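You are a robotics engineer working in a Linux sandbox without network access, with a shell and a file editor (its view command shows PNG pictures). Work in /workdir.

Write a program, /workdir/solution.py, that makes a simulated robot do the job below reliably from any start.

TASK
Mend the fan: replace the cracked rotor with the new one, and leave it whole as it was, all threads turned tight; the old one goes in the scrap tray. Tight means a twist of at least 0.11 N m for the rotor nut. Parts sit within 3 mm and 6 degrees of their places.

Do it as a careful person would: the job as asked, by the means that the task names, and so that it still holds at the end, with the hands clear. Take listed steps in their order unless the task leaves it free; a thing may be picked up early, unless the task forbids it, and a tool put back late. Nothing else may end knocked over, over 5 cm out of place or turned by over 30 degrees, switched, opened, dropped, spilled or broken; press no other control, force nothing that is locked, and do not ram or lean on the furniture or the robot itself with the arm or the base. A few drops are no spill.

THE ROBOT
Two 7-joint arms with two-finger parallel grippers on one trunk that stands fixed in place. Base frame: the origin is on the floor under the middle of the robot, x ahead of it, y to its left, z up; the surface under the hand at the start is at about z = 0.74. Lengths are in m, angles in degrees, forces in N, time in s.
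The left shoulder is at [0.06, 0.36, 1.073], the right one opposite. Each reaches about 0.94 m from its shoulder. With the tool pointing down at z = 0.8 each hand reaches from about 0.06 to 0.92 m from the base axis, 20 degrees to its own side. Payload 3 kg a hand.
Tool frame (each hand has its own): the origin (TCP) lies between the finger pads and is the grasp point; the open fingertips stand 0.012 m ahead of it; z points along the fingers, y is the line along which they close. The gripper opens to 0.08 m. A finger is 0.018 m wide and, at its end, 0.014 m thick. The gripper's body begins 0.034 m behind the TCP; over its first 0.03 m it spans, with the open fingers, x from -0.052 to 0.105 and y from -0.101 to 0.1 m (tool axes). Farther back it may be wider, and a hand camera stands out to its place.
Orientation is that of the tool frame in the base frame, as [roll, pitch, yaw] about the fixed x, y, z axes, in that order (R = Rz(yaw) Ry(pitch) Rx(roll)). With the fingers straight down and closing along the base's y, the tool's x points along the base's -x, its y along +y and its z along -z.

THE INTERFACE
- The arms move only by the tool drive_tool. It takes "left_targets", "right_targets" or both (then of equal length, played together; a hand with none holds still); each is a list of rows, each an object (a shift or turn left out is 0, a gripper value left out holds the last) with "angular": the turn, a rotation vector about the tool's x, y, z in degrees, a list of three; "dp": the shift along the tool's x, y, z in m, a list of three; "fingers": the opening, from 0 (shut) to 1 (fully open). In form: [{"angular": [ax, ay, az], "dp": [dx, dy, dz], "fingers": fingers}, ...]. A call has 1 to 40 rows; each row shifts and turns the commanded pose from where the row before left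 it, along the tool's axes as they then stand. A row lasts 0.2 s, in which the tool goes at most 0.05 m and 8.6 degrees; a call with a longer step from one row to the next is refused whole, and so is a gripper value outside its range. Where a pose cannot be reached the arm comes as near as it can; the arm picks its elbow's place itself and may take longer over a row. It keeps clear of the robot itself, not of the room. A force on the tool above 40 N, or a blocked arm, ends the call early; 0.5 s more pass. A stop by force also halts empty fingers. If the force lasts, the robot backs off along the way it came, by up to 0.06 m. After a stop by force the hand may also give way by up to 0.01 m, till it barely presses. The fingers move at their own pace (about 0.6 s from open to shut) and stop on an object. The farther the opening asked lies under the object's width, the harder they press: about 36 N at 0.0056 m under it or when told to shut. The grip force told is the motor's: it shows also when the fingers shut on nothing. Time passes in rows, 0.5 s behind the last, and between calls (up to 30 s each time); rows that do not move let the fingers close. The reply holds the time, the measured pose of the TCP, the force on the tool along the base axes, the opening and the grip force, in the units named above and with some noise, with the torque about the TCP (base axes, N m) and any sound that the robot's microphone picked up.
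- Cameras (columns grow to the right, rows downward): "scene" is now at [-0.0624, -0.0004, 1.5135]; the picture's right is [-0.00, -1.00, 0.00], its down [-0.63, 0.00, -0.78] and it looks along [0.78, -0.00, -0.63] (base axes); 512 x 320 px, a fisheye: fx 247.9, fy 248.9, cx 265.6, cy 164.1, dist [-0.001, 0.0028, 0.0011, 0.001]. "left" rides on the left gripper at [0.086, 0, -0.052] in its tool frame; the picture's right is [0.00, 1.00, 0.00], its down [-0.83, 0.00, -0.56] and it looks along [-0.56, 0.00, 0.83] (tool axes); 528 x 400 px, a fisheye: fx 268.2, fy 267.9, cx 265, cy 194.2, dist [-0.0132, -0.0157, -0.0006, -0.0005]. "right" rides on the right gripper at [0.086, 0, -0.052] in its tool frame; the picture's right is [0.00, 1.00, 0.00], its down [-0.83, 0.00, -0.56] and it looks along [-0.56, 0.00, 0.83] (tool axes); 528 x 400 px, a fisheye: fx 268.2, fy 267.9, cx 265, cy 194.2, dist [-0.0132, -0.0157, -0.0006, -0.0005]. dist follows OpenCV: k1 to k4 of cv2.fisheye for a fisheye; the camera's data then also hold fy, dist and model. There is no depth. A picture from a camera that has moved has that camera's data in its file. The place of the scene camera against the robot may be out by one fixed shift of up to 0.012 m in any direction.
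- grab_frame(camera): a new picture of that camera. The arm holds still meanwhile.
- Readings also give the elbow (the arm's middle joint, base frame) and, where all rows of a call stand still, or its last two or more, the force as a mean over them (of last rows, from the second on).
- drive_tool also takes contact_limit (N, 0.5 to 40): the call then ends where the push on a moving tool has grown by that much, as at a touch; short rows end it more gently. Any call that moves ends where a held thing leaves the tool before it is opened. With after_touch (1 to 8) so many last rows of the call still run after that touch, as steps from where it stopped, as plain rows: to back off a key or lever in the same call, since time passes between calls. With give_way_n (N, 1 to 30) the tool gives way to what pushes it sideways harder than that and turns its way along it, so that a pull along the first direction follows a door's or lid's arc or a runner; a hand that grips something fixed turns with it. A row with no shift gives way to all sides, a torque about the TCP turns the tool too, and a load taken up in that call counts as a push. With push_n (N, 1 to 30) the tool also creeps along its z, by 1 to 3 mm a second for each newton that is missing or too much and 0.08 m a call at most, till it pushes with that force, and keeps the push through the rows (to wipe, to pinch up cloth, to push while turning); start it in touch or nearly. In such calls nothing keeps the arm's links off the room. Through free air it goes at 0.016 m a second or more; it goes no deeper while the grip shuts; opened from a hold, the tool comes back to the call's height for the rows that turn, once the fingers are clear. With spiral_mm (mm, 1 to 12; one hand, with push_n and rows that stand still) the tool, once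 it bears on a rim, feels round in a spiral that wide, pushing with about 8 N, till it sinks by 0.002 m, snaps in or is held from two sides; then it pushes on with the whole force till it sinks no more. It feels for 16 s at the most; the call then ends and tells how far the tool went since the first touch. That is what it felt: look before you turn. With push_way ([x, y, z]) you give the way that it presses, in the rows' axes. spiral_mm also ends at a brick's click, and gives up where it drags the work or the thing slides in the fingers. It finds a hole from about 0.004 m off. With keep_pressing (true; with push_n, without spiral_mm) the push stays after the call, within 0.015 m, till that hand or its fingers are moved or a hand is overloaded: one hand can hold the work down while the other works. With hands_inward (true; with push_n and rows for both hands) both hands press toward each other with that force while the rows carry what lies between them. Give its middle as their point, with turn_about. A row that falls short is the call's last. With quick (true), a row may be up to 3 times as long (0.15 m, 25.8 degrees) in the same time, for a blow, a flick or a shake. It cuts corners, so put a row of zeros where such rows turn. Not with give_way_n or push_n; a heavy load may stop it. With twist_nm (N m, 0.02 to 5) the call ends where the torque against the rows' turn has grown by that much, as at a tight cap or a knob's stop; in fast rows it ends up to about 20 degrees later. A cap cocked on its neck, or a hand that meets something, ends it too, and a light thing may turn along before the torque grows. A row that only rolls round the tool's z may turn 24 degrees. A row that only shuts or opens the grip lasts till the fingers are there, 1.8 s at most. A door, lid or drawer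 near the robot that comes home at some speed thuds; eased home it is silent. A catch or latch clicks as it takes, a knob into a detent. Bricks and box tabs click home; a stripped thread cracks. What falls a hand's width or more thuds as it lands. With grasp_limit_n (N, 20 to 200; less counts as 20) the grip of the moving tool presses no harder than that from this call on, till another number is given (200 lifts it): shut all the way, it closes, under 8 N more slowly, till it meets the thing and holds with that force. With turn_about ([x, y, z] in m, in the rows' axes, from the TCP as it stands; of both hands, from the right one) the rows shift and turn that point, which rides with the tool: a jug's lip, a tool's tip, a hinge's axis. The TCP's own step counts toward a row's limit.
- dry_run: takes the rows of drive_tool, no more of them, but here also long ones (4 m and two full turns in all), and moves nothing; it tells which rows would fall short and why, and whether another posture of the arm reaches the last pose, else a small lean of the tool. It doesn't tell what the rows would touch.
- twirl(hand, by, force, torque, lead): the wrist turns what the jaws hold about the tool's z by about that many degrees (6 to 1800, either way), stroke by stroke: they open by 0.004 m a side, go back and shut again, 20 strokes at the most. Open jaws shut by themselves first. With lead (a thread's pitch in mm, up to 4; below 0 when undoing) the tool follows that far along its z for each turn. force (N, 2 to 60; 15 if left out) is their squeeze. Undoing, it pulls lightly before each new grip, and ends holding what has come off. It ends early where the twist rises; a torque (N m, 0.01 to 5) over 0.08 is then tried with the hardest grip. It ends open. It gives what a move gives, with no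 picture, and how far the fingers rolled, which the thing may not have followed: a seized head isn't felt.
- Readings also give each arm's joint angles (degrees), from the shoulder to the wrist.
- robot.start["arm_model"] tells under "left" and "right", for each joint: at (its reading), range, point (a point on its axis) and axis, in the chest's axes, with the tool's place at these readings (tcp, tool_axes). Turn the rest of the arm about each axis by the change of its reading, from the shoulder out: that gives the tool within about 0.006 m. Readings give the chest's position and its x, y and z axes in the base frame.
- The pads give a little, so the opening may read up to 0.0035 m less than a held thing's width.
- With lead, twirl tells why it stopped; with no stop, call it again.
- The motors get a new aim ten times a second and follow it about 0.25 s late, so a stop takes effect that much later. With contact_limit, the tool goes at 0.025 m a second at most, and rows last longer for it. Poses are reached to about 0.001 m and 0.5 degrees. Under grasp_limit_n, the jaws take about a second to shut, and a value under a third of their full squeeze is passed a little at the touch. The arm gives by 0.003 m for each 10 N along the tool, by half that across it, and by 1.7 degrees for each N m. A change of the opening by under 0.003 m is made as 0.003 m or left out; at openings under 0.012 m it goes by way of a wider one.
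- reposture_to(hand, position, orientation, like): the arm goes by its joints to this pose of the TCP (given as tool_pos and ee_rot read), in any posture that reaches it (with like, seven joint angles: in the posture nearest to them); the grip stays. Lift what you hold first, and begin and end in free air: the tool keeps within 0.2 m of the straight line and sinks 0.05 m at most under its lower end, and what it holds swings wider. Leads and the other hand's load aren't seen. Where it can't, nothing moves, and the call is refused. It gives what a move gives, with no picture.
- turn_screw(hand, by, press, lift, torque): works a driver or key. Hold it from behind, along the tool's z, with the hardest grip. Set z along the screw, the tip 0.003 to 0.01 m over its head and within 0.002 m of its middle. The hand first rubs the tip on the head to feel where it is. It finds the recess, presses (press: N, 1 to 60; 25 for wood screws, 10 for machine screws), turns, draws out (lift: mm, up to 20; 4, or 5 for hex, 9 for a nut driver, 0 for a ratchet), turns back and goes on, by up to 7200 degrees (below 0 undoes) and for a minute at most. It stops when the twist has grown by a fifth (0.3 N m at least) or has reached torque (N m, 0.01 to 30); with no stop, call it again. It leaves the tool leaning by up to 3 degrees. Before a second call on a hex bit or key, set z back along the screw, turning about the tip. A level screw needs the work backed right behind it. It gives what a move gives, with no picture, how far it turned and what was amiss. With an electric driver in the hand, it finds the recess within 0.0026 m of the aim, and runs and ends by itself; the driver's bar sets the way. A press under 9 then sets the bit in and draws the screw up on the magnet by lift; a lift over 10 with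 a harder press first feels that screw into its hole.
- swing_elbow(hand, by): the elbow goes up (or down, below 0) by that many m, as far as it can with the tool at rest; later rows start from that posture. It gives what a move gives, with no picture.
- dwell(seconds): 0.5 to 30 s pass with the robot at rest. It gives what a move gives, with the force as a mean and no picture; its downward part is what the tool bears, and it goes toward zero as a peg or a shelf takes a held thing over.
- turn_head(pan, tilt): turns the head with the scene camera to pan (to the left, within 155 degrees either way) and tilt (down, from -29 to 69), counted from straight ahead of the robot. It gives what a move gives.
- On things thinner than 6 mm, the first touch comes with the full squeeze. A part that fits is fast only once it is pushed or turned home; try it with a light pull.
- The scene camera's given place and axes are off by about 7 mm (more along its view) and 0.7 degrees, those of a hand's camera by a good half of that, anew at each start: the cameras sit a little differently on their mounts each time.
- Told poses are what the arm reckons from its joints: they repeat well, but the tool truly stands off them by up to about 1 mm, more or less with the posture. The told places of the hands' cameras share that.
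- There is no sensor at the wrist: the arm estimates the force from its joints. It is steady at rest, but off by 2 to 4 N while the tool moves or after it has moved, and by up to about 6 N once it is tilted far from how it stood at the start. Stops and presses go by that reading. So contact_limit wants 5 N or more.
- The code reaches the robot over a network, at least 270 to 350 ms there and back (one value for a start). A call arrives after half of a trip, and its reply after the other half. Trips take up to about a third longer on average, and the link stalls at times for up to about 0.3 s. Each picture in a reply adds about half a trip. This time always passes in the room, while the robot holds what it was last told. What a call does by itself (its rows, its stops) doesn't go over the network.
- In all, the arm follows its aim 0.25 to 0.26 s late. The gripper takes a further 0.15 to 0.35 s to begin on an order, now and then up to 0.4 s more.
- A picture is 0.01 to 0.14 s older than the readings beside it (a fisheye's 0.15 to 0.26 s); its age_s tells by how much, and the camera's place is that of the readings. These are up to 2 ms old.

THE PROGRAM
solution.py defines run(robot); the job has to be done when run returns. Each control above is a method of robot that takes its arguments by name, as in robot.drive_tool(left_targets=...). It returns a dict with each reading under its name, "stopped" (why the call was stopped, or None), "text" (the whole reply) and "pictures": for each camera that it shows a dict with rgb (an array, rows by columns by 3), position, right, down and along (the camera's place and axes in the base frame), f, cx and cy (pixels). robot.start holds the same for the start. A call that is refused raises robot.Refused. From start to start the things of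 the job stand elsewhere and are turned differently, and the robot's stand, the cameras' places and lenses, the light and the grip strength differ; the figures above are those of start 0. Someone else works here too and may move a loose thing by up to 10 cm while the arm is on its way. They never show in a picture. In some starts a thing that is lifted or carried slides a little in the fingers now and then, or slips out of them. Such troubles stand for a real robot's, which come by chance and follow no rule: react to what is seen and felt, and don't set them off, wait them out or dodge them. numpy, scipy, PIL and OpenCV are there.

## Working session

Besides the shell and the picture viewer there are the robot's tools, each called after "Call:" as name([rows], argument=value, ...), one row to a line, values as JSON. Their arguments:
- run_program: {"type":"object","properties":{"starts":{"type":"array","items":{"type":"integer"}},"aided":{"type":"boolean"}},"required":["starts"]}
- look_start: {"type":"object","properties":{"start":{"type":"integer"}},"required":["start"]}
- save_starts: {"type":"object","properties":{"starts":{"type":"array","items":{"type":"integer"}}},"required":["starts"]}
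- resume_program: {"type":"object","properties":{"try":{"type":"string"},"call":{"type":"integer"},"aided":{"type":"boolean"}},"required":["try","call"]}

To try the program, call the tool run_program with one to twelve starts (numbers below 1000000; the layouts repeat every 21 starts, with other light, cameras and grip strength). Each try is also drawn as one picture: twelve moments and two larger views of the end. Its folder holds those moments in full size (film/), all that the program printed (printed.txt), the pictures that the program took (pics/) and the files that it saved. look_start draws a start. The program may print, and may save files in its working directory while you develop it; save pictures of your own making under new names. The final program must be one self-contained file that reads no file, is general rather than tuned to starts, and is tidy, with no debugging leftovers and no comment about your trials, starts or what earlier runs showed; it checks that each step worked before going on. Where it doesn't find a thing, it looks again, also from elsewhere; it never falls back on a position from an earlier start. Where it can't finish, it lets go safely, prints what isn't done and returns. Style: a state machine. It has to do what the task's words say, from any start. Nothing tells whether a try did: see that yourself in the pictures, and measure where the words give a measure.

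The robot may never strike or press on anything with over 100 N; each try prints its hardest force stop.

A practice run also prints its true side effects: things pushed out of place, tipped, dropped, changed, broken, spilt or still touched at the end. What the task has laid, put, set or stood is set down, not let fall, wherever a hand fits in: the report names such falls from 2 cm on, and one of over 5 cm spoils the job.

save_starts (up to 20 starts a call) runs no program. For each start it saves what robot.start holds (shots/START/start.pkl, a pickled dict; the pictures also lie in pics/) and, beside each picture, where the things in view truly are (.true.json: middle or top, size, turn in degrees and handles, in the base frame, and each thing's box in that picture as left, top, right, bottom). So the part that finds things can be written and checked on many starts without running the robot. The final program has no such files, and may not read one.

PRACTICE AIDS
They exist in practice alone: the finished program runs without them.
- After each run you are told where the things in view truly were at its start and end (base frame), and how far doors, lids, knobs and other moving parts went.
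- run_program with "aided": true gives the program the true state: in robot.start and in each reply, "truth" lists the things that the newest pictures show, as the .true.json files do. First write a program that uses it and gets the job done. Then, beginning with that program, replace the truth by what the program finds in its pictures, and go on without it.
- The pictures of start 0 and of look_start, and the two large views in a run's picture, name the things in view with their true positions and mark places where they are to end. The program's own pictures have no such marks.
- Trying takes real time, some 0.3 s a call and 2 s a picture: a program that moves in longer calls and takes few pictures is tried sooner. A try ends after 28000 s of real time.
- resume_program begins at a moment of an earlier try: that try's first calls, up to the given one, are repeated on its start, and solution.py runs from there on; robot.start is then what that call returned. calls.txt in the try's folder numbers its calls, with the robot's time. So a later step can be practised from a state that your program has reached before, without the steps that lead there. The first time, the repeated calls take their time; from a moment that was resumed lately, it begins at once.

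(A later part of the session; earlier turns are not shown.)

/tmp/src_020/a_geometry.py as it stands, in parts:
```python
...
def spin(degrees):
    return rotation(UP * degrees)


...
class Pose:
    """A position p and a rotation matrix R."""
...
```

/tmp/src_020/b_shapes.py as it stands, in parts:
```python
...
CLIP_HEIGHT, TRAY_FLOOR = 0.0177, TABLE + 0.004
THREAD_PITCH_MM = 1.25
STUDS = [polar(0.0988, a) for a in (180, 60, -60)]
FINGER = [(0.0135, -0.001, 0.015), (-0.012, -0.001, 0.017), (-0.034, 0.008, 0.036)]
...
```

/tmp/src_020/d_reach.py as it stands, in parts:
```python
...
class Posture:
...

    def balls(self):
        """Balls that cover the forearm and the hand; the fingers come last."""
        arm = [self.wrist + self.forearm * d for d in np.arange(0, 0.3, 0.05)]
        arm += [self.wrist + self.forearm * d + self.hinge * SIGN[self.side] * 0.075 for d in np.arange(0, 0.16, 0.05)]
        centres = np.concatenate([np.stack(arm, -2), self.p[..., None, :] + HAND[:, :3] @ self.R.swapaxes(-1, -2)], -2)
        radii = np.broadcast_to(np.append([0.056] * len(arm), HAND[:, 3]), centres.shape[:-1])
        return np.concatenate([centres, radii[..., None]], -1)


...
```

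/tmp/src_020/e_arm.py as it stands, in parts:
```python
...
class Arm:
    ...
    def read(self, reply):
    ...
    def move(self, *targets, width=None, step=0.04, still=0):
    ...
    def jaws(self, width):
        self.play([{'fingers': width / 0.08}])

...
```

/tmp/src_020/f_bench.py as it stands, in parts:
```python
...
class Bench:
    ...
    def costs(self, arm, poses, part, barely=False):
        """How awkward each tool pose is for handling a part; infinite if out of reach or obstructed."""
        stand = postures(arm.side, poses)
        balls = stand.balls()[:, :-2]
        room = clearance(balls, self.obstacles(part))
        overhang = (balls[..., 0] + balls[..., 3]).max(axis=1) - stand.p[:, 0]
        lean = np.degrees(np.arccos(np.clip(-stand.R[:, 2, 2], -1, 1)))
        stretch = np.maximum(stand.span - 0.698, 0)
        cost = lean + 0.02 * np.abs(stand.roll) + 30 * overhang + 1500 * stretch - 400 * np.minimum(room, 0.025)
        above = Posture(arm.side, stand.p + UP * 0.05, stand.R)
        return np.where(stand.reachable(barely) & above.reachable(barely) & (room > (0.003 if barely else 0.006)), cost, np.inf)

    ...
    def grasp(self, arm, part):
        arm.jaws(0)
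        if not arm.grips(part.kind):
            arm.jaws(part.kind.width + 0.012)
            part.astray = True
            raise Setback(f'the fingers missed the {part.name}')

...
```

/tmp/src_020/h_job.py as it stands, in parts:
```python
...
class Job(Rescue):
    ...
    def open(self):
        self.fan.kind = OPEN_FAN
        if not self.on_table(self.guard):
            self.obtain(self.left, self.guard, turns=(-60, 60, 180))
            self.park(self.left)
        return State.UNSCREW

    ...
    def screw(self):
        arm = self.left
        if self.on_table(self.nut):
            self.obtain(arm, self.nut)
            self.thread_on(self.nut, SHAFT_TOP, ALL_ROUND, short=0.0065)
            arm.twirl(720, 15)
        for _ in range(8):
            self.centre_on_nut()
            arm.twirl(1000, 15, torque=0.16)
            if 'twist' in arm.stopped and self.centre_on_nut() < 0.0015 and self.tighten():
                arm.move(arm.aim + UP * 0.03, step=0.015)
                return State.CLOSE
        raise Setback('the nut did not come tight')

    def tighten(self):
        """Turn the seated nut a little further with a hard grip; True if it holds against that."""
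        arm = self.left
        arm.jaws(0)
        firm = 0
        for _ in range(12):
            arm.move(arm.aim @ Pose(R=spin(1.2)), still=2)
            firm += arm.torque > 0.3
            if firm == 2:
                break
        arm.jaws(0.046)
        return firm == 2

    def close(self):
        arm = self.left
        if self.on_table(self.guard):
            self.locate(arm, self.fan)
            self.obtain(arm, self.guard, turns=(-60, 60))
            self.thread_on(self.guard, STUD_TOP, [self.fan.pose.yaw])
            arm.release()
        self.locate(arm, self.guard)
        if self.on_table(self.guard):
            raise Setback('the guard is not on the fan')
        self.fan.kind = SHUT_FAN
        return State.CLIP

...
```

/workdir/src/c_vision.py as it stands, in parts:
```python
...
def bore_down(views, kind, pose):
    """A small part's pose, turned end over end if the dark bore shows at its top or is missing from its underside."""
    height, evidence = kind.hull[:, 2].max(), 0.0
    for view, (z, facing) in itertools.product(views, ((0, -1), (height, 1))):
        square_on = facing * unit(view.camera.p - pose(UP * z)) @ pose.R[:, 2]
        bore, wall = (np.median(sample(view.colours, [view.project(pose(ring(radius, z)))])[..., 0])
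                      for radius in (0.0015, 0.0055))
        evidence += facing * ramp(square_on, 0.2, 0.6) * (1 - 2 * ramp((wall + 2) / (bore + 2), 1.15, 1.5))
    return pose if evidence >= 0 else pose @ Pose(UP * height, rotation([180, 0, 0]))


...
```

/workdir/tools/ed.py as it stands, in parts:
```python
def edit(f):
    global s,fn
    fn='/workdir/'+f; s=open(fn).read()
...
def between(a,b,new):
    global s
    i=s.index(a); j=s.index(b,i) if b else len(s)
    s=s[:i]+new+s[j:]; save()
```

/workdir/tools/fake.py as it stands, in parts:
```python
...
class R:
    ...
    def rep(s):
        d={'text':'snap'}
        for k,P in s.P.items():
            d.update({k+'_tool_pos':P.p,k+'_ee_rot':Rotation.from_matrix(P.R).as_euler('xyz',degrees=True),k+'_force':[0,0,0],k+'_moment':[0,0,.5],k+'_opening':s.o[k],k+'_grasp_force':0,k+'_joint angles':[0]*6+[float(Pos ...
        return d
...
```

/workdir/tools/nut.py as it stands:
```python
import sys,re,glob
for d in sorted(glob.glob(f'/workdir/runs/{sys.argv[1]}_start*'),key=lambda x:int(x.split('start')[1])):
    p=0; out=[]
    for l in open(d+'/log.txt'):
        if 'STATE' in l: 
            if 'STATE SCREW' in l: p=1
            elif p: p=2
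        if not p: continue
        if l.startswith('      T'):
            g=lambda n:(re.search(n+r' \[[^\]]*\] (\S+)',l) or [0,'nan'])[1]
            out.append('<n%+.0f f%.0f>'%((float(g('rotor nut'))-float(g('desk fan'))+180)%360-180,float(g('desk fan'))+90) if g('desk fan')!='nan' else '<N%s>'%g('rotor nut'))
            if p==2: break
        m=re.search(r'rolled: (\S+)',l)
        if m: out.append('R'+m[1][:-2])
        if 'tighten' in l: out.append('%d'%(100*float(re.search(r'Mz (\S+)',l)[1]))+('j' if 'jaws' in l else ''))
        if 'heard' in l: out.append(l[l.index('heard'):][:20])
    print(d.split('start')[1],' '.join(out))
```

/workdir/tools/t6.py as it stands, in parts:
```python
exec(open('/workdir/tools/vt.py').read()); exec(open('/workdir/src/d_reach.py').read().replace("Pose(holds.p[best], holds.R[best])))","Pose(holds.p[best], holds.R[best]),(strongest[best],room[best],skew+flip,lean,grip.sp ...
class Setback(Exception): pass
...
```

```bash
cd /workdir && sed -i 's/(bore + 2), 1.15, 1.5)/(bore + 2), 1.12, 1.36)/' src/c_vision.py && python3 tools/nut.py 020 | cut -c1-420; grep -h "twirl" runs/020_start{5,7,22}/log.txt | grep -i twist | cut -c1-420
```

```text
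4 <n+150 f-1> <n+150 f-1> <n-170 f-1> R720 <n-169 f-1> R940 <n-31 f-1> R492 <n-164 f-1> 2j 19 22 20 23 24 19 28 28 32 28 26 8 -18j <n-171 f-1> R1 <n-170 f-3> 8j 12 24 23 33 48 10j <n-170 f-5>
5 <n-22 f1> <n-22 f1> <n-7 f1> R720 <n-3 f1> R930 <n+147 f1> R492 <n+2 f1> 13j 28 28 22 21 25 20 28 34 43 20j <n-5 f1>
6 <n+19 f-1> <n+19 f-1> <n+2 f-1> R720 <n-1 f-1> R930 <n+147 f-1> R503 <n+1 f-1> 6j 14 17 41 37 14j <n+0 f-3>
7 <n-109 f1> <n-109 f1> <n+179 f1> R720 <n-178 f0> R940 <n-40 f0> R492 <n-172 f0> -15j 1 -4 -2 -3 10 0 12 5 8 3 -4 1 -15j <n+178 f0> R2 <n-180 f0> -9j 4 -1 24 36 22 21 22 19 24 16 10 18 -20j <n+178 f-2> R2 <n+179 f-2> -10j 14 17 26 24 35 48 3j <n+177 f-3>
22 <n+19 f1> <n+19 f1> <n+4 f1> R720 <n+0 f1> R930 <n+147 f1> R492 <n+9 f1> 0j 18 14 20 21 20 28 24 36 31 6j <n+1 f1>
23 <n-31 f1> <n-31 f1> <n-1 f1> R720 <n-1 f1> R940 <n+137 f1> R467 <n+6 f1> -9j 0 13 24 13 19 -1 12 32 26 23 11 9 -6j <n-2 f0> R2 <n+1 f0> -10j 2 5 -6 25 22 40 42 19j <n-2 f-2>
29 <n-30 f1> <n-30 f1> <n+0 f1> R720 <n-2 f1> R940 <n+136 f1> R466 <n+7 f-1> -6j 8 -3 5 10 14 15 14 17 21 16 6 14 -11j <n-2 f-2> R2 <n+2 f-3> -14j 3 5 12 16 18 13 17 20 32 40 -8j <n-1 f-8>
32 <n+17 f0> <n+17 f0> <n+1 f0> R720 <n+2 f0> R930 <n+151 f0> R492 <n+9 f0> -8j 6 3 1 6 -1 18 18 16 7 9 5 11 -16j <n+3 f-1> R1 <n+6 f-1> 5j 10 7 8 23 40 27 48 -5j <n+2 f-4>
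34 <n-6 f-1> <n-6 f-1> <n-36 f-1> R720 <n-23 f-8> R920 <n+140 f-8> R492 <n-33 f-8> 11j 26 25 35 38 17j <n-37 f-8>
36 <n-26 f0> <n-26 f0> <n+1 f0> R720 <n+0 f0> R920 <n+160 f0> R491 <n+9 f0> -2j 20 15 13 25 28 31 32 10j <n+1 f0>
39 <n-17 f1> <n-17 f1> <n+15 f1> R720 <n+15 f1> R940 <n+157 f1> R492 <n+14 f0> -6j 15 27 43 59 -7j <n+13 f-1>
41 <n-37 f0> <n-37 f0> <n-37 f0> <n-37 f0> <n-5 f0> R720 <n-2 f0> R940 <n+138 f0> R492 <n+3 f-3> -19j 7 6 2 0 6 4 0 2 21 -5 17 -1 -14j <n-5 f-5> R1 <n-1 f-5> -22j 13 -4 -4 9 19 18 38 12 4 19 -1 -6 -8j <n-6 f-11> R1 <n-3 f-11> -1j 18 13 14 35 51 -10j <n-5 f-13>
185 761.0 L _run_code.screw.twirl [0.7105,0.2009,0.8938] [-180.0,-0.3,46.9] [-0.7,0.1,-1.6] Mz 0.08 o 0.0446 g 0.1 fingers rolled: 492.0 | strokes: 5 | stopped: the twist at the wrist rose to the torque asked for
199 798.8 L _run_code.screw.twirl [0.7097,0.1996,0.8954] [179.8,-0.1,48.2] [0.7,1.0,-0.8] Mz -0.14 o 0.0452 g 0.0 fingers rolled: 492.0 | strokes: 5 | stopped: the twist at the wrist rose to the torque asked for
218 835.7 L _run_code.screw.twirl [0.7097,0.1996,0.8959] [-179.9,0.0,26.2] [0.3,-0.2,0.5] Mz -0.17 o 0.0448 g 0.1 fingers rolled: 2.0 | strokes: 2 | stopped: the twist at the wrist rose to the torque asked for
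237 871.2 L _run_code.screw.twirl [0.7091,0.2004,0.8957] [-179.9,-0.2,8.6] [1.5,0.6,1.6] Mz -0.18 o 0.0452 g 0.0 fingers rolled: 2.0 | strokes: 2 | stopped: the twist at the wrist rose to the torque asked for
194 773.6 L _run_code.screw.twirl [0.7606,0.1005,0.8959] [179.7,-0.3,52.3] [2.1,-0.1,-1.1] Mz 0.05 o 0.0445 g 0.1 fingers rolled: 492.0 | strokes: 5 | stopped: the twist at the wrist rose to the torque asked for
```

```bash
cd /workdir && python3 - <<'E'
exec(open('tools/ed.py').read())
edit('src/h_job.py')
between('    def tighten(self):','    def close(self):','''    def tighten(self):
        """Turn the seated nut a little further with a hard grip; True if it holds against that."""
        arm = self.left
        self.grasp(arm, self.nut)
        idle, twists = arm.torque, []
        for _ in range(8):
            arm.move(arm.aim @ Pose(R=spin(1.7)), still=2)
            twists.append(arm.torque)
        arm.jaws(0.046)
        return np.percentile(twists, 75) - (idle + arm.torque) / 2 > 1.2 * TIGHT

''')
rep("torque=0.16)","torque=1.5 * TIGHT)")
edit('src/b_shapes.py')
rep("THREAD_PITCH_MM = 1.25\n","THREAD_PITCH_MM, TIGHT = 1.25, 0.11\n")
edit('src/d_reach.py')
rep('''    def balls(self):
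        """Balls that cover the forearm and the hand; the fingers come last."""''','''    def balls(self, forearm_radius=0.056):
        """Balls that cover the forearm and the hand; the fingers come last."""''')
rep("[0.056] * len(arm)","[forearm_radius] * len(arm)")
edit('src/f_bench.py')
rep("balls = stand.balls()[:, :-2]","balls = stand.balls(forearm_radius=0.075)[:, :-2]")
E
tools/build.sh && python3 tools/fake.py 0 4 6 7 1 2 5 11 2>&1 | cut -c1-420; grep -H -B3 "left the tool" runs/0{1,2}*/log.txt | grep -v -e '   T ' -e grab_frame | sed 's/runs.//; s/.log.txt//' | cut -c1-150
```

```text
1513 solution.py
0 [0.71 0.15] [0.751, -0.03, 0.754]
   r new rotor [-0.11 -0.22] ;   l clip [-0.03  0.24] ;   l clip [-0.09  0.24] ;   l clip [-0.03  0.3 ] ;   l guard [-0.05  0.44] ;   l nut [-0.09  0.3 ] ;   r cracked rotor [ 0.1 -0.4] ;While trying to turn the nut on tight: the nut did not come tight.
   unreachable left (array([0.71 , 0.15 , 0.896]), 0.596, 50.083, 0.0, -204.496) ['<module>', 'run', 'screw', 'tighten', 'move']
   unreachable left (array([0.71 , 0.15 , 0.896]), 0.596, 50.083, 0.0, -206.196) ['<module>', 'run', 'screw', 'tighten', 'move']
   unreachable left (array([0.71 , 0.15 , 0.896]), 0.596, 50.083, 0.0, -207.896) ['<module>', 'run', 'screw', 'tighten', 'move']
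   unreachable left (array([0.71 , 0.15 , 0.896]), 0.596, 50.083, 0.0, -209.596) ['<module>', 'run', 'screw', 'tighten', 'move']
   unreachable left (array([0.71 , 0.15 , 0.896]), 0.596, 50.083, 0.0, -211.296) ['<module>', 'run', 'screw', 'tighten', 'move']
   unreachable left (array([0.71 , 0.15 , 0.896]), 0.596, 50.083, 0.0, -212.996) ['<module>', 'run', 'screw', 'tighten', 'move']
   unreachable left (array([0.71 , 0.15 , 0.896]), 0.596, 50.083, 0.0, -214.696) ['<module>', 'run', 'screw', 'tighten', 'move']
   unreachable left (array([0.71 , 0.15 , 0.896]), 0.596, 50.083, 0.0, -214.696) ['<module>', 'run', 'screw', 'tighten', 'jaws']
While trying to turn the nut on tight: the nut did not come tight.
   unreachable left (array([0.71 , 0.15 , 0.896]), 0.596, 50.083, 0.0, -214.696) ['run', 'screw', 'centre_on_nut', 'settle', 'feel']
   unreachable left (array([0.71 , 0.15 , 0.896]), 0.596, 50.083, 0.0, -214.696) ['run', 'screw', 'centre_on_nut', 'settle', 'feel']
   unreachable left (array([0.71 , 0.15 , 0.896]), 0.596, 50.083, 0.0, -216.396) ['<module>', 'run', 'screw', 'tighten', 'move']
   unreachable left (array([0.71 , 0.15 , 0.896]), 0.596, 50.083, 0.0, -218.096) ['<module>', 'run', 'screw', 'tighten', 'move']
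   unreachable left (array([0.71 , 0.15 , 0.896]), 0.596, 50.083, 0.0, -219.796) ['<module>', 'run', 'screw', 'tighten', 'move']
   unreachable left (array([0.71 , 0.15 , 0.896]), 0.596, 50.083, 0.0, -221.496) ['<module>', 'run', 'screw', 'tighten', 'move']
   unreachable left (array([0.71 , 0.15 , 0.896]), 0.596, 50.083, 0.0, -223.196) ['<module>', 'run', 'screw', 'tighten', 'move']
   unreachable left (array([0.71 , 0.15 , 0.896]), 0.596, 50.083, 0.0, -224.896) ['<module>', 'run', 'screw', 'tighten', 'move']
   unreachable left (array([0.71 , 0.15 , 0.896]), 0.596, 50.083, 0.0, 133.404) ['<module>', 'run', 'screw', 'tighten', 'move']
   unreachable left (array([0.71 , 0.15 , 0.896]), 0.596, 50.083, 0.0, 131.704) ['<module>', 'run', 'screw', 'tighten', 'move']
   unreachable left (array([0.71 , 0.15 , 0.896]), 0.596, 50.083, 0.0, 131.704) ['<module>', 'run', 'screw', 'tighten', 'jaws']
   unreachable left (array([0.71 , 0.15 , 0.896]), 0.596, 50.083, 0.0, 131.704) ['run', 'screw', 'centre_on_nut', 'settle', 'feel']
   unreachable left (array([0.71 , 0.15 , 0.896]), 0.596, 50.083, 0.0, 131.704) ['run', 'screw', 'centre_on_nut', 'settle', 'feel']
   unreachable left (array([0.71 , 0.15 , 0.896]), 0.596, 50.083, 0.0, 130.004) ['<module>', 'run', 'screw', 'tighten', 'move']
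   unreachable left (array([0.71 , 0.15 , 0.896]), 0.596, 50.083, 0.0, 128.304) ['<module>', 'run', 'screw', 'tighten', 'move']
   unreachable left (array([0.71 , 0.15 , 0.896]), 0.596, 50.083, 0.0, 126.604) ['<module>', 'run', 'screw', 'tighten', 'move']
   unreachable left (array([0.71 , 0.15 , 0.896]), 0.596, 50.083, 0.0, 124.904) ['<module>', 'run', 'screw', 'tighten', 'move']
   unreachable left (array([0.71 , 0.15 , 0.896]), 0.596, 50.083, 0.0, 123.204) ['<module>', 'run', 'screw', 'tighten', 'move']
   unreachable left (array([0.71 , 0.15 , 0.896]), 0.596, 50.083, 0.0, 121.504) ['<module>', 'run', 'screw', 'tighten', 'move']
   unreachable left (array([0.71 , 0.15 , 0.896]), 0.596, 50.083, 0.0, 119.804) ['<module>', 'run', 'screw', 'tighten', 'move']
   unreachable left (array([0.71 , 0.15 , 0.896]), 0.596, 50.083, 0.0, 118.104) ['<module>', 'run', 'screw', 'tighten', 'move']
   unreachable left (array([0.71 , 0.15 , 0.896]), 0.596, 50.083, 0.0, 118.104) ['<module>', 'run', 'screw', 'tighten', 'jaws']
   unreachable left (array([0.71 , 0.15 , 0.896]), 0.596, 50.083, 0.0, 118.104) ['run', 'screw', 'centre_on_nut', 'settle', 'feel']
   unreachable left (array([0.71 , 0.15 , 0.896]), 0.596, 50.083, 0.0, 118.104) ['run', 'screw', 'centre_on_nut', 'settle', 'feel']
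   unreachable left (array([0.71 , 0.15 , 0.896]), 0.596, 50.083, 0.0, 116.404) ['<module>', 'run', 'screw', 'tighten', 'move']
   unreachable left (array([0.71 , 0.15 , 0.896]), 0.596, 50.083, 0.0, 114.704) ['<module>', 'run', 'screw', 'tighten', 'move']
   unreachable left (array([0.71 , 0.15 , 0.896]), 0.596, 50.083, 0.0, 113.004) ['<module>', 'run', 'screw', 'tighten', 'move']
While trying to turn the nut on tight: the nut did not come tight.
While trying to turn the nut on tight: the nut did not come tight.
While trying to turn the nut on tight: the nut did not come tight.
   unreachable left (array([0.71 , 0.15 , 0.896]), 0.596, 50.083, 0.0, -203.196) ['<module>', 'run', 'screw', 'tighten', 'move']
   unreachable left (array([0.71 , 0.15 , 0.896]), 0.596, 50.083, 0.0, -204.896) ['<module>', 'run', 'screw', 'tighten', 'move']
   unreachable left (array([0.71 , 0.15 , 0.896]), 0.596, 50.083, 0.0, -206.596) ['<module>', 'run', 'screw', 'tighten', 'move']
   unreachable left (array([0.71 , 0.15 , 0.896]), 0.596, 50.083, 0.0, -208.296) ['<module>', 'run', 'screw', 'tighten', 'move']
   unreachable left (array([0.71 , 0.15 , 0.896]), 0.596, 50.083, 0.0, -208.296) ['<module>', 'run', 'screw', 'tighten', 'jaws']
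   unreachable left (array([0.71 , 0.15 , 0.896]), 0.596, 50.083, 0.0, -208.296) ['run', 'screw', 'centre_on_nut', 'settle', 'feel']
   unreachable left (array([0.71 , 0.15 , 0.896]), 0.596, 50.083, 0.0, -208.296) ['run', 'screw', 'centre_on_nut', 'settle', 'feel']
   unreachable left (array([0.71 , 0.15 , 0.896]), 0.596, 50.083, 0.0, -209.996) ['<module>', 'run', 'screw', 'tighten', 'move']
   unreachable left (array([0.71 , 0.15 , 0.896]), 0.596, 50.083, 0.0, -211.696) ['<module>', 'run', 'screw', 'tighten', 'move']
   unreachable left (array([0.71 , 0.15 , 0.896]), 0.596, 50.083, 0.0, -213.396) ['<module>', 'run', 'screw', 'tighten', 'move']
   unreachable left (array([0.71 , 0.15 , 0.896]), 0.596, 50.083, 0.0, -215.096) ['<module>', 'run', 'screw', 'tighten', 'move']
   unreachable left (array([0.71 , 0.15 , 0.896]), 0.596, 50.083, 0.0, -216.796) ['<module>', 'run', 'screw', 'tighten', 'move']
   unreachable left (array([0.71 , 0.15 , 0.896]), 0.596, 50.083, 0.0, -218.496) ['<module>', 'run', 'screw', 'tighten', 'move']
   unreachable left (array([0.71 , 0.15 , 0.896]), 0.596, 50.083, 0.0, -220.196) ['<module>', 'run', 'screw', 'tighten', 'move']
   unreachable left (array([0.71 , 0.15 , 0.896]), 0.596, 50.083, 0.0, -221.896) ['<module>', 'run', 'screw', 'tighten', 'move']
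   unreachable left (array([0.71 , 0.15 , 0.896]), 0.596, 50.083, 0.0, -221.896) ['<module>', 'run', 'screw', 'tighten', 'jaws']
   unreachable left (array([0.71 , 0.15 , 0.896]), 0.596, 50.083, 0.0, -221.896) ['run', 'screw', 'centre_on_nut', 'settle', 'feel']
   unreachable left (array([0.71 , 0.15 , 0.896]), 0.596, 50.083, 0.0, -221.896) ['run', 'screw', 'centre_on_nut', 'settle', 'feel']
   unreachable left (array([0.71 , 0.15 , 0.896]), 0.596, 50.083, 0.0, -223.596) ['<module>', 'run', 'screw', 'tighten', 'move']
   unreachable left (array([0.71 , 0.15 , 0.896]), 0.596, 50.083, 0.0, 134.704) ['<module>', 'run', 'screw', 'tighten', 'move']
   unreachable left (array([0.71 , 0.15 , 0.896]), 0.596, 50.083, 0.0, 133.004) ['<module>', 'run', 'screw', 'tighten', 'move']
   unreachable left (array([0.71 , 0.15 , 0.896]), 0.596, 50.083, 0.0, 131.304) ['<module>', 'run', 'screw', 'tighten', 'move']
   unreachable left (array([0.71 , 0.15 , 0.896]), 0.596, 50.083, 0.0, 129.604) ['<module>', 'run', 'screw', 'tighten', 'move']
   unreachable left (array([0.71 , 0.15 , 0.896]), 0.596, 50.083, 0.0, 127.904) ['<module>', 'run', 'screw', 'tighten', 'move']
   unreachable left (array([0.71 , 0.15 , 0.896]), 0.596, 50.083, 0.0, 126.204) ['<module>', 'run', 'screw', 'tighten', 'move']
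   unreachable left (array([0.71 , 0.15 , 0.896]), 0.596, 50.083, 0.0, 124.504) ['<module>', 'run', 'screw', 'tighten', 'move']
   unreachable left (array([0.71 , 0.15 , 0.896]), 0.596, 50.083, 0.0, 124.504) ['<module>', 'run', 'screw', 'tighten', 'jaws']
   unreachable left (array([0.71 , 0.15 , 0.896]), 0.596, 50.083, 0.0, 124.504) ['run', 'screw', 'centre_on_nut', 'settle', 'feel']
   unreachable left (array([0.71 , 0.15 , 0.896]), 0.596, 50.083, 0.0, 124.504) ['run', 'screw', 'centre_on_nut', 'settle', 'feel']
   unreachable left (array([0.71 , 0.15 , 0.896]), 0.596, 50.083, 0.0, 122.804) ['<module>', 'run', 'screw', 'tighten', 'move']
   unreachable left (array([0.71 , 0.15 , 0.896]), 0.596, 50.083, 0.0, 121.104) ['<module>', 'run', 'screw', 'tighten', 'move']
   unreachable left (array([0.71 , 0.15 , 0.896]), 0.596, 50.083, 0.0, 119.404) ['<module>', 'run', 'screw', 'tighten', 'move']
   unreachable left (array([0.71 , 0.15 , 0.896]), 0.596, 50.083, 0.0, 117.704) ['<module>', 'run', 'screw', 'tighten', 'move']
   unreachable left (array([0.71 , 0.15 , 0.896]), 0.596, 50.083, 0.0, 116.004) ['<module>', 'run', 'screw', 'tighten', 'move']
   unreachable left (array([0.71 , 0.15 , 0.896]), 0.596, 50.083, 0.0, 114.304) ['<module>', 'run', 'screw', 'tighten', 'move']
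While trying to turn the nut on tight: the nut did not come tight.
While trying to turn the nut on tight: the nut did not come tight.
While trying to turn the nut on tight: the nut did not come tight.
Not done: turn the nut on tight; put the guard back; press the clips home; lay the cracked rotor in the scrap tray.
   calls 824 rows 2812 cpu 15
4 [0.71 0.25] [0.896, 0.136, 0.754]
   l new rotor [-0.09 -0.18] ;   l clip [-0.05  0.26] ;   l clip [-0.03  0.2 ] ;   l clip [0.01 0.26] ;   l guard [-0.05  0.44] ;   l nut [-0.11  0.26] ;   l cracked rotor [-0.11 -0.34] ;While trying to turn the nut on tight: the nut did not come tight.
   unreachable left (array([0.71 , 0.25 , 0.896]), 0.572, 47.388, 0.0, -204.295) ['<module>', 'run', 'screw', 'tighten', 'move']
   unreachable left (array([0.71 , 0.25 , 0.896]), 0.572, 47.388, 0.0, -205.995) ['<module>', 'run', 'screw', 'tighten', 'move']
   unreachable left (array([0.71 , 0.25 , 0.896]), 0.572, 47.388, 0.0, -207.695) ['<module>', 'run', 'screw', 'tighten', 'move']
   unreachable left (array([0.71 , 0.25 , 0.896]), 0.572, 47.388, 0.0, -209.395) ['<module>', 'run', 'screw', 'tighten', 'move']
   unreachable left (array([0.71 , 0.25 , 0.896]), 0.572, 47.388, 0.0, -209.395) ['<module>', 'run', 'screw', 'tighten', 'jaws']
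   unreachable left (array([0.71 , 0.25 , 0.896]), 0.572, 47.388, 0.0, -209.395) ['run', 'screw', 'centre_on_nut', 'settle', 'feel']
   unreachable left (array([0.71 , 0.25 , 0.896]), 0.572, 47.388, 0.0, -209.395) ['run', 'screw', 'centre_on_nut', 'settle', 'feel']
   unreachable left (array([0.71 , 0.25 , 0.896]), 0.572, 47.388, 0.0, -211.095) ['<module>', 'run', 'screw', 'tighten', 'move']
   unreachable left (array([0.71 , 0.25 , 0.896]), 0.572, 47.388, 0.0, -212.795) ['<module>', 'run', 'screw', 'tighten', 'move']
   unreachable left (array([0.71 , 0.25 , 0.896]), 0.572, 47.388, 0.0, -214.495) ['<module>', 'run', 'screw', 'tighten', 'move']
   unreachable left (array([0.71 , 0.25 , 0.896]), 0.572, 47.388, 0.0, -216.195) ['<module>', 'run', 'screw', 'tighten', 'move']
   unreachable left (array([0.71 , 0.25 , 0.896]), 0.572, 47.388, 0.0, -217.895) ['<module>', 'run', 'screw', 'tighten', 'move']
   unreachable left (array([0.71 , 0.25 , 0.896]), 0.572, 47.388, 0.0, -219.595) ['<module>', 'run', 'screw', 'tighten', 'move']
   unreachable left (array([0.71 , 0.25 , 0.896]), 0.572, 47.388, 0.0, -221.295) ['<module>', 'run', 'screw', 'tighten', 'move']
   unreachable left (array([0.71 , 0.25 , 0.896]), 0.572, 47.388, 0.0, -222.995) ['<module>', 'run', 'screw', 'tighten', 'move']
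   unreachable left (array([0.71 , 0.25 , 0.896]), 0.572, 47.388, 0.0, -222.995) ['<module>', 'run', 'screw', 'tighten', 'jaws']
While trying to turn the nut on tight: the nut did not come tight.
   unreachable left (array([0.71 , 0.25 , 0.896]), 0.572, 47.388, 0.0, -222.995) ['run', 'screw', 'centre_on_nut', 'settle', 'feel']
   unreachable left (array([0.71 , 0.25 , 0.896]), 0.572, 47.388, 0.0, -222.995) ['run', 'screw', 'centre_on_nut', 'settle', 'feel']
   unreachable left (array([0.71 , 0.25 , 0.896]), 0.572, 47.388, 0.0, -224.695) ['<module>', 'run', 'screw', 'tighten', 'move']
   unreachable left (array([0.71 , 0.25 , 0.896]), 0.572, 47.388, 0.0, 133.605) ['<module>', 'run', 'screw', 'tighten', 'move']
   unreachable left (array([0.71 , 0.25 , 0.896]), 0.572, 47.388, 0.0, 131.905) ['<module>', 'run', 'screw', 'tighten', 'move']
   unreachable left (array([0.71 , 0.25 , 0.896]), 0.572, 47.388, 0.0, 130.205) ['<module>', 'run', 'screw', 'tighten', 'move']
   unreachable left (array([0.71 , 0.25 , 0.896]), 0.572, 47.388, 0.0, 128.505) ['<module>', 'run', 'screw', 'tighten', 'move']
   unreachable left (array([0.71 , 0.25 , 0.896]), 0.572, 47.388, 0.0, 126.805) ['<module>', 'run', 'screw', 'tighten', 'move']
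   unreachable left (array([0.71 , 0.25 , 0.896]), 0.572, 47.388, 0.0, 125.105) ['<module>', 'run', 'screw', 'tighten', 'move']
   unreachable left (array([0.71 , 0.25 , 0.896]), 0.572, 47.388, 0.0, 123.405) ['<module>', 'run', 'screw', 'tighten', 'move']
   unreachable left (array([0.71 , 0.25 , 0.896]), 0.572, 47.388, 0.0, 123.405) ['<module>', 'run', 'screw', 'tighten', 'jaws']
   unreachable left (array([0.71 , 0.25 , 0.896]), 0.572, 47.388, 0.0, 123.405) ['run', 'screw', 'centre_on_nut', 'settle', 'feel']
   unreachable left (array([0.71 , 0.25 , 0.896]), 0.572, 47.388, 0.0, 123.405) ['run', 'screw', 'centre_on_nut', 'settle', 'feel']
   unreachable left (array([0.71 , 0.25 , 0.896]), 0.572, 47.388, 0.0, 121.705) ['<module>', 'run', 'screw', 'tighten', 'move']
   unreachable left (array([0.71 , 0.25 , 0.896]), 0.572, 47.388, 0.0, 120.005) ['<module>', 'run', 'screw', 'tighten', 'move']
   unreachable left (array([0.71 , 0.25 , 0.896]), 0.572, 47.388, 0.0, 118.305) ['<module>', 'run', 'screw', 'tighten', 'move']
   unreachable left (array([0.71 , 0.25 , 0.896]), 0.572, 47.388, 0.0, 116.605) ['<module>', 'run', 'screw', 'tighten', 'move']
   unreachable left (array([0.71 , 0.25 , 0.896]), 0.572, 47.388, 0.0, 114.905) ['<module>', 'run', 'screw', 'tighten', 'move']
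   unreachable left (array([0.71 , 0.25 , 0.896]), 0.572, 47.388, 0.0, 113.205) ['<module>', 'run', 'screw', 'tighten', 'move']
While trying to turn the nut on tight: the nut did not come tight.
While trying to turn the nut on tight: the nut did not come tight.
< truncated lines 124-570 >
... 'screw', 'tighten', 'move']
   unreachable left (array([0.71 , 0.2  , 0.896]), 0.582, 48.504, 0.0, 120.429) ['<module>', 'run', 'screw', 'tighten', 'move']
   unreachable left (array([0.71 , 0.2  , 0.896]), 0.582, 48.504, 0.0, 120.429) ['<module>', 'run', 'screw', 'tighten', 'jaws']
   unreachable left (array([0.71 , 0.2  , 0.896]), 0.582, 48.504, 0.0, 120.429) ['run', 'screw', 'centre_on_nut', 'settle', 'feel']
   unreachable left (array([0.71 , 0.2  , 0.896]), 0.582, 48.504, 0.0, 120.429) ['run', 'screw', 'centre_on_nut', 'settle', 'feel']
   unreachable left (array([0.71 , 0.2  , 0.896]), 0.582, 48.504, 0.0, 118.729) ['<module>', 'run', 'screw', 'tighten', 'move']
   unreachable left (array([0.71 , 0.2  , 0.896]), 0.582, 48.504, 0.0, 117.029) ['<module>', 'run', 'screw', 'tighten', 'move']
   unreachable left (array([0.71 , 0.2  , 0.896]), 0.582, 48.504, 0.0, 115.329) ['<module>', 'run', 'screw', 'tighten', 'move']
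   unreachable left (array([0.71 , 0.2  , 0.896]), 0.582, 48.504, 0.0, 113.629) ['<module>', 'run', 'screw', 'tighten', 'move']
While trying to turn the nut on tight: the nut did not come tight.
While trying to turn the nut on tight: the nut did not come tight.
While trying to turn the nut on tight: the nut did not come tight.
Not done: turn the nut on tight; put the guard back; press the clips home; lay the cracked rotor in the scrap tray.
   calls 812 rows 2751 cpu 14
11 [0.76 0.15] [0.804, -0.042, 0.754]
   r new rotor [-0.12 -0.22] ;   l clip [-0.04  0.24] ;   l clip [-0.04  0.3 ] ;   l clip [0.02 0.24] ;   l guard [-0.04  0.44] ;   l nut [-0.1   0.24] ;   r cracked rotor [ 0.1 -0.4] ;While trying to turn the nut on tight: the nut did not come tight.
   unreachable left (array([0.76 , 0.15 , 0.896]), 0.643, 56.507, 0.0, -204.001) ['<module>', 'run', 'screw', 'tighten', 'move']
   unreachable left (array([0.76 , 0.15 , 0.896]), 0.643, 56.507, 0.0, -205.701) ['<module>', 'run', 'screw', 'tighten', 'move']
   unreachable left (array([0.76 , 0.15 , 0.896]), 0.643, 56.507, 0.0, -207.401) ['<module>', 'run', 'screw', 'tighten', 'move']
   unreachable left (array([0.76 , 0.15 , 0.896]), 0.643, 56.507, 0.0, -209.101) ['<module>', 'run', 'screw', 'tighten', 'move']
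   unreachable left (array([0.76 , 0.15 , 0.896]), 0.643, 56.507, 0.0, -210.801) ['<module>', 'run', 'screw', 'tighten', 'move']
   unreachable left (array([0.76 , 0.15 , 0.896]), 0.643, 56.507, 0.0, -212.501) ['<module>', 'run', 'screw', 'tighten', 'move']
   unreachable left (array([0.76 , 0.15 , 0.896]), 0.643, 56.507, 0.0, -214.201) ['<module>', 'run', 'screw', 'tighten', 'move']
   unreachable left (array([0.76 , 0.15 , 0.896]), 0.643, 56.507, 0.0, -215.901) ['<module>', 'run', 'screw', 'tighten', 'move']
   unreachable left (array([0.76 , 0.15 , 0.896]), 0.643, 56.507, 0.0, -215.901) ['<module>', 'run', 'screw', 'tighten', 'jaws']
While trying to turn the nut on tight: the nut did not come tight.
   unreachable left (array([0.76 , 0.15 , 0.896]), 0.643, 56.507, 0.0, -215.901) ['run', 'screw', 'centre_on_nut', 'settle', 'feel']
   unreachable left (array([0.76 , 0.15 , 0.896]), 0.643, 56.507, 0.0, -215.901) ['run', 'screw', 'centre_on_nut', 'settle', 'feel']
   unreachable left (array([0.76 , 0.15 , 0.896]), 0.643, 56.507, 0.0, -217.601) ['<module>', 'run', 'screw', 'tighten', 'move']
   unreachable left (array([0.76 , 0.15 , 0.896]), 0.643, 56.507, 0.0, -219.301) ['<module>', 'run', 'screw', 'tighten', 'move']
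   unreachable left (array([0.76 , 0.15 , 0.896]), 0.643, 56.507, 0.0, -221.001) ['<module>', 'run', 'screw', 'tighten', 'move']
   unreachable left (array([0.76 , 0.15 , 0.896]), 0.643, 56.507, 0.0, -222.701) ['<module>', 'run', 'screw', 'tighten', 'move']
   unreachable left (array([0.76 , 0.15 , 0.896]), 0.643, 56.507, 0.0, -224.401) ['<module>', 'run', 'screw', 'tighten', 'move']
   unreachable left (array([0.76 , 0.15 , 0.896]), 0.643, 56.507, 0.0, 133.899) ['<module>', 'run', 'screw', 'tighten', 'move']
   unreachable left (array([0.76 , 0.15 , 0.896]), 0.643, 56.507, 0.0, 132.199) ['<module>', 'run', 'screw', 'tighten', 'move']
   unreachable left (array([0.76 , 0.15 , 0.896]), 0.643, 56.507, 0.0, 130.499) ['<module>', 'run', 'screw', 'tighten', 'move']
   unreachable left (array([0.76 , 0.15 , 0.896]), 0.643, 56.507, 0.0, 130.499) ['<module>', 'run', 'screw', 'tighten', 'jaws']
   unreachable left (array([0.76 , 0.15 , 0.896]), 0.643, 56.507, 0.0, 130.499) ['run', 'screw', 'centre_on_nut', 'settle', 'feel']
   unreachable left (array([0.76 , 0.15 , 0.896]), 0.643, 56.507, 0.0, 130.499) ['run', 'screw', 'centre_on_nut', 'settle', 'feel']
   unreachable left (array([0.76 , 0.15 , 0.896]), 0.643, 56.507, 0.0, 128.799) ['<module>', 'run', 'screw', 'tighten', 'move']
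   unreachable left (array([0.76 , 0.15 , 0.896]), 0.643, 56.507, 0.0, 127.099) ['<module>', 'run', 'screw', 'tighten', 'move']
   unreachable left (array([0.76 , 0.15 , 0.896]), 0.643, 56.507, 0.0, 125.399) ['<module>', 'run', 'screw', 'tighten', 'move']
   unreachable left (array([0.76 , 0.15 , 0.896]), 0.643, 56.507, 0.0, 123.699) ['<module>', 'run', 'screw', 'tighten', 'move']
   unreachable left (array([0.76 , 0.15 , 0.896]), 0.643, 56.507, 0.0, 121.999) ['<module>', 'run', 'screw', 'tighten', 'move']
   unreachable left (array([0.76 , 0.15 , 0.896]), 0.643, 56.507, 0.0, 120.299) ['<module>', 'run', 'screw', 'tighten', 'move']
   unreachable left (array([0.76 , 0.15 , 0.896]), 0.643, 56.507, 0.0, 118.599) ['<module>', 'run', 'screw', 'tighten', 'move']
   unreachable left (array([0.76 , 0.15 , 0.896]), 0.643, 56.507, 0.0, 116.899) ['<module>', 'run', 'screw', 'tighten', 'move']
   unreachable left (array([0.76 , 0.15 , 0.896]), 0.643, 56.507, 0.0, 116.899) ['<module>', 'run', 'screw', 'tighten', 'jaws']
   unreachable left (array([0.76 , 0.15 , 0.896]), 0.643, 56.507, 0.0, 116.899) ['run', 'screw', 'centre_on_nut', 'settle', 'feel']
   unreachable left (array([0.76 , 0.15 , 0.896]), 0.643, 56.507, 0.0, 116.899) ['run', 'screw', 'centre_on_nut', 'settle', 'feel']
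   unreachable left (array([0.76 , 0.15 , 0.896]), 0.643, 56.507, 0.0, 115.199) ['<module>', 'run', 'screw', 'tighten', 'move']
   unreachable left (array([0.76 , 0.15 , 0.896]), 0.643, 56.507, 0.0, 113.499) ['<module>', 'run', 'screw', 'tighten', 'move']
While trying to turn the nut on tight: the nut did not come tight.
While trying to turn the nut on tight: the nut did not come tight.
While trying to turn the nut on tight: the nut did not come tight.
   unreachable left (array([0.76 , 0.15 , 0.896]), 0.643, 56.507, 0.0, -204.401) ['<module>', 'run', 'screw', 'tighten', 'move']
   unreachable left (array([0.76 , 0.15 , 0.896]), 0.643, 56.507, 0.0, -206.101) ['<module>', 'run', 'screw', 'tighten', 'move']
   unreachable left (array([0.76 , 0.15 , 0.896]), 0.643, 56.507, 0.0, -207.801) ['<module>', 'run', 'screw', 'tighten', 'move']
   unreachable left (array([0.76 , 0.15 , 0.896]), 0.643, 56.507, 0.0, -209.501) ['<module>', 'run', 'screw', 'tighten', 'move']
   unreachable left (array([0.76 , 0.15 , 0.896]), 0.643, 56.507, 0.0, -209.501) ['<module>', 'run', 'screw', 'tighten', 'jaws']
   unreachable left (array([0.76 , 0.15 , 0.896]), 0.643, 56.507, 0.0, -209.501) ['run', 'screw', 'centre_on_nut', 'settle', 'feel']
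   unreachable left (array([0.76 , 0.15 , 0.896]), 0.643, 56.507, 0.0, -209.501) ['run', 'screw', 'centre_on_nut', 'settle', 'feel']
   unreachable left (array([0.76 , 0.15 , 0.896]), 0.643, 56.507, 0.0, -211.201) ['<module>', 'run', 'screw', 'tighten', 'move']
   unreachable left (array([0.76 , 0.15 , 0.896]), 0.643, 56.507, 0.0, -212.901) ['<module>', 'run', 'screw', 'tighten', 'move']
   unreachable left (array([0.76 , 0.15 , 0.896]), 0.643, 56.507, 0.0, -214.601) ['<module>', 'run', 'screw', 'tighten', 'move']
   unreachable left (array([0.76 , 0.15 , 0.896]), 0.643, 56.507, 0.0, -216.301) ['<module>', 'run', 'screw', 'tighten', 'move']
   unreachable left (array([0.76 , 0.15 , 0.896]), 0.643, 56.507, 0.0, -218.001) ['<module>', 'run', 'screw', 'tighten', 'move']
   unreachable left (array([0.76 , 0.15 , 0.896]), 0.643, 56.507, 0.0, -219.701) ['<module>', 'run', 'screw', 'tighten', 'move']
   unreachable left (array([0.76 , 0.15 , 0.896]), 0.643, 56.507, 0.0, -221.401) ['<module>', 'run', 'screw', 'tighten', 'move']
   unreachable left (array([0.76 , 0.15 , 0.896]), 0.643, 56.507, 0.0, -223.101) ['<module>', 'run', 'screw', 'tighten', 'move']
   unreachable left (array([0.76 , 0.15 , 0.896]), 0.643, 56.507, 0.0, -223.101) ['<module>', 'run', 'screw', 'tighten', 'jaws']
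   unreachable left (array([0.76 , 0.15 , 0.896]), 0.643, 56.507, 0.0, -223.101) ['run', 'screw', 'centre_on_nut', 'settle', 'feel']
   unreachable left (array([0.76 , 0.15 , 0.896]), 0.643, 56.507, 0.0, -223.101) ['run', 'screw', 'centre_on_nut', 'settle', 'feel']
   unreachable left (array([0.76 , 0.15 , 0.896]), 0.643, 56.507, 0.0, -224.801) ['<module>', 'run', 'screw', 'tighten', 'move']
   unreachable left (array([0.76 , 0.15 , 0.896]), 0.643, 56.507, 0.0, 133.499) ['<module>', 'run', 'screw', 'tighten', 'move']
   unreachable left (array([0.76 , 0.15 , 0.896]), 0.643, 56.507, 0.0, 131.799) ['<module>', 'run', 'screw', 'tighten', 'move']
   unreachable left (array([0.76 , 0.15 , 0.896]), 0.643, 56.507, 0.0, 130.099) ['<module>', 'run', 'screw', 'tighten', 'move']
   unreachable left (array([0.76 , 0.15 , 0.896]), 0.643, 56.507, 0.0, 128.399) ['<module>', 'run', 'screw', 'tighten', 'move']
   unreachable left (array([0.76 , 0.15 , 0.896]), 0.643, 56.507, 0.0, 126.699) ['<module>', 'run', 'screw', 'tighten', 'move']
   unreachable left (array([0.76 , 0.15 , 0.896]), 0.643, 56.507, 0.0, 124.999) ['<module>', 'run', 'screw', 'tighten', 'move']
   unreachable left (array([0.76 , 0.15 , 0.896]), 0.643, 56.507, 0.0, 123.299) ['<module>', 'run', 'screw', 'tighten', 'move']
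   unreachable left (array([0.76 , 0.15 , 0.896]), 0.643, 56.507, 0.0, 123.299) ['<module>', 'run', 'screw', 'tighten', 'jaws']
   unreachable left (array([0.76 , 0.15 , 0.896]), 0.643, 56.507, 0.0, 123.299) ['run', 'screw', 'centre_on_nut', 'settle', 'feel']
   unreachable left (array([0.76 , 0.15 , 0.896]), 0.643, 56.507, 0.0, 123.299) ['run', 'screw', 'centre_on_nut', 'settle', 'feel']
   unreachable left (array([0.76 , 0.15 , 0.896]), 0.643, 56.507, 0.0, 121.599) ['<module>', 'run', 'screw', 'tighten', 'move']
   unreachable left (array([0.76 , 0.15 , 0.896]), 0.643, 56.507, 0.0, 119.899) ['<module>', 'run', 'screw', 'tighten', 'move']
   unreachable left (array([0.76 , 0.15 , 0.896]), 0.643, 56.507, 0.0, 118.199) ['<module>', 'run', 'screw', 'tighten', 'move']
   unreachable left (array([0.76 , 0.15 , 0.896]), 0.643, 56.507, 0.0, 116.499) ['<module>', 'run', 'screw', 'tighten', 'move']
   unreachable left (array([0.76 , 0.15 , 0.896]), 0.643, 56.507, 0.0, 114.799) ['<module>', 'run', 'screw', 'tighten', 'move']
   unreachable left (array([0.76 , 0.15 , 0.896]), 0.643, 56.507, 0.0, 113.099) ['<module>', 'run', 'screw', 'tighten', 'move']
While trying to turn the nut on tight: the nut did not come tight.
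While trying to turn the nut on tight: the nut did not come tight.
While trying to turn the nut on tight: the nut did not come tight.
Not done: turn the nut on tight; put the guard back; press the clips home; lay the cracked rotor in the scrap tray.
   calls 824 rows 2846 cpu 13
019_start5-93 227.3 L pick.settle.move [0.7095,0.2006,0.9457] [179.7,0.0,120.4] [-1.4,0.9,0.5] Mz 0.04 o 0.063 g 0.1 
019_start5-94 229.2 L pick.sink.feel [0.7093,0.2005,0.9258] [179.7,0.0,120.4] [-0.1,-0.1,1.2] Mz 0.05 o 0.063 g 0.1 
019_start5-95 231.2 L pick.grasp.jaws [0.7095,0.2006,0.9251] [179.8,0.0,120.4] [0.0,0.0,1.1] Mz 0.08 o 0.0407 g 32.8 
019_start5:96 233.2 L obtain.pick.move [0.7096,0.2006,0.9571] [179.7,0.1,120.4] [-0.3,0.7,-2.7] Mz -0.08 o 0.0277 g 0.0 stopped in row 7 (left hand): 
--
019_start5-142 528.9 L pick.sink.feel [0.7081,0.2006,0.8809] [179.8,0.0,165.3] [-1.9,1.1,-0.2] Mz 0.1 o 0.059 g 0.0 
019_start5-143 530.9 L pick.grasp.jaws [0.7082,0.2006,0.8811] [179.8,0.0,165.3] [-1.8,1.1,-0.5] Mz 0.09 o 0.036 g 33.1 
019_start5-144 533.6 L obtain.pick.move [0.7084,0.2008,0.9262] [179.8,0.0,165.3] [-1.1,0.3,-2.5] Mz 0.21 o 0.036 g 33.1 
019_start5:145 535.4 L park.travel.move [0.6803,0.116,0.9803] [179.9,0.1,165.5] [-0.2,2.0,-1.4] Mz 0.22 o 0.0 g 25.5 stopped in row 5 (left hand): the
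--
020_start32-262 894.6 L pick.sink.feel [0.7232,0.4095,0.7598] [-179.7,2.8,179.7] [0.3,0.7,0.2] Mz -0.08 o 0.0369 g 0.0 
020_start32-263 896.1 L pick.grasp.jaws [0.7232,0.4095,0.7599] [-179.7,2.8,179.7] [0.2,0.8,0.4] Mz -0.08 o 0.0149 g 32.6 
020_start32-264 897.7 L obtain.pick.move [0.7234,0.4094,0.7804] [-179.7,2.8,179.7] [-0.5,0.3,-1.9] Mz -0.23 o 0.0149 g 33.4 
020_start32:265 900.8 L thread_on.travel.move [0.7607,0.2148,0.9796] [179.9,2.7,153.6] [-2.3,0.2,-0.9] Mz -0.02 o 0.0 g 26.0 heard: thud | stopped in 
--
020_start32-381 1254.8 L stand_up.travel.move [0.6991,0.4079,0.7906] [179.7,-46.7,-41.3] [0.0,1.0,-2.7] Mz 0.08 o 0.0266 g 0.0 
020_start32-382 1259.2 L recover.stand_up.feel [0.6993,0.4081,0.7565] [179.7,-46.7,-41.3] [-0.8,0.7,-0.8] Mz 0.01 o 0.0266 g 0.0 
020_start32-383 1260.7 L stand_up.grasp.jaws [0.6992,0.4081,0.7562] [179.7,-46.7,-41.3] [-0.8,0.7,-0.8] Mz 0.0 o 0.0152 g 33.1 
020_start32:384 1262.6 L recover.stand_up.feel [0.6991,0.4083,0.7784] [179.8,-46.7,-41.3] [0.4,0.6,-0.7] Mz 0.07 o 0.0 g 25.6 stopped in row 6 (left h
--
020_start34-92 216.2 L pick.sink.feel [0.7572,0.248,0.9254] [-179.9,-0.2,119.2] [-0.9,0.1,0.3] Mz 0.1 o 0.0633 g 0.0 
020_start34-93 217.6 L pick.grasp.jaws [0.7581,0.2483,0.9263] [-180.0,-0.2,119.2] [-0.4,1.3,-0.6] Mz 0.06 o 0.0408 g 38.1 
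020_start34-94 220.3 L obtain.pick.move [0.758,0.2484,0.971] [-180.0,-0.1,119.2] [-0.6,-0.2,-3.2] Mz 0.05 o 0.0408 g 37.7 
020_start34:95 224.3 L set_down.travel.move [0.6982,0.7097,0.9119] [-179.9,-0.4,-164.3] [-0.6,0.0,-1.1] Mz -0.07 o 0.0 g 20.7 heard: thud | stopped in
--
020_start36-225 815.5 L pick.sink.feel [0.7188,0.6685,0.788] [180.0,-0.3,-165.2] [1.0,-0.3,0.7] Mz 0.18 o 0.0628 g 0.0 
020_start36-226 817.7 L pick.grasp.jaws [0.7188,0.6685,0.7881] [-179.9,-0.3,-165.2] [1.1,-0.3,0.8] Mz 0.18 o 0.0407 g 31.9 
020_start36-227 819.3 L obtain.pick.move [0.7184,0.6687,0.809] [-179.9,-0.3,-165.2] [1.7,0.1,-2.8] Mz -0.02 o 0.0407 g 31.9 
020_start36:228 820.7 L thread_on.travel.move [0.7185,0.6688,0.8967] [180.0,0.0,-165.2] [0.8,0.7,-1.5] Mz 0.02 o 0.0 g 23.5 stopped in row 3 (left han
--
020_start36-323 1013.1 L pick.settle.feel [0.7132,0.5023,0.7807] [179.8,0.2,-164.8] [1.4,-0.3,1.0] Mz 0.0 o 0.037 g 0.0 
020_start36-324 1014.9 L pick.sink.feel [0.7129,0.5026,0.7599] [179.8,0.2,-164.8] [1.5,0.1,2.1] Mz -0.04 o 0.037 g 0.1 
020_start36-325 1016.5 L pick.grasp.jaws [0.7129,0.5026,0.7601] [179.8,0.2,-164.8] [1.6,0.1,2.2] Mz -0.04 o 0.0147 g 32.0 
020_start36:326 1018.3 L obtain.pick.move [0.7131,0.5025,0.7803] [179.8,0.2,-164.8] [2.2,0.9,-1.8] Mz -0.17 o 0.0 g 24.1 stopped in row 4 (left hand):
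```

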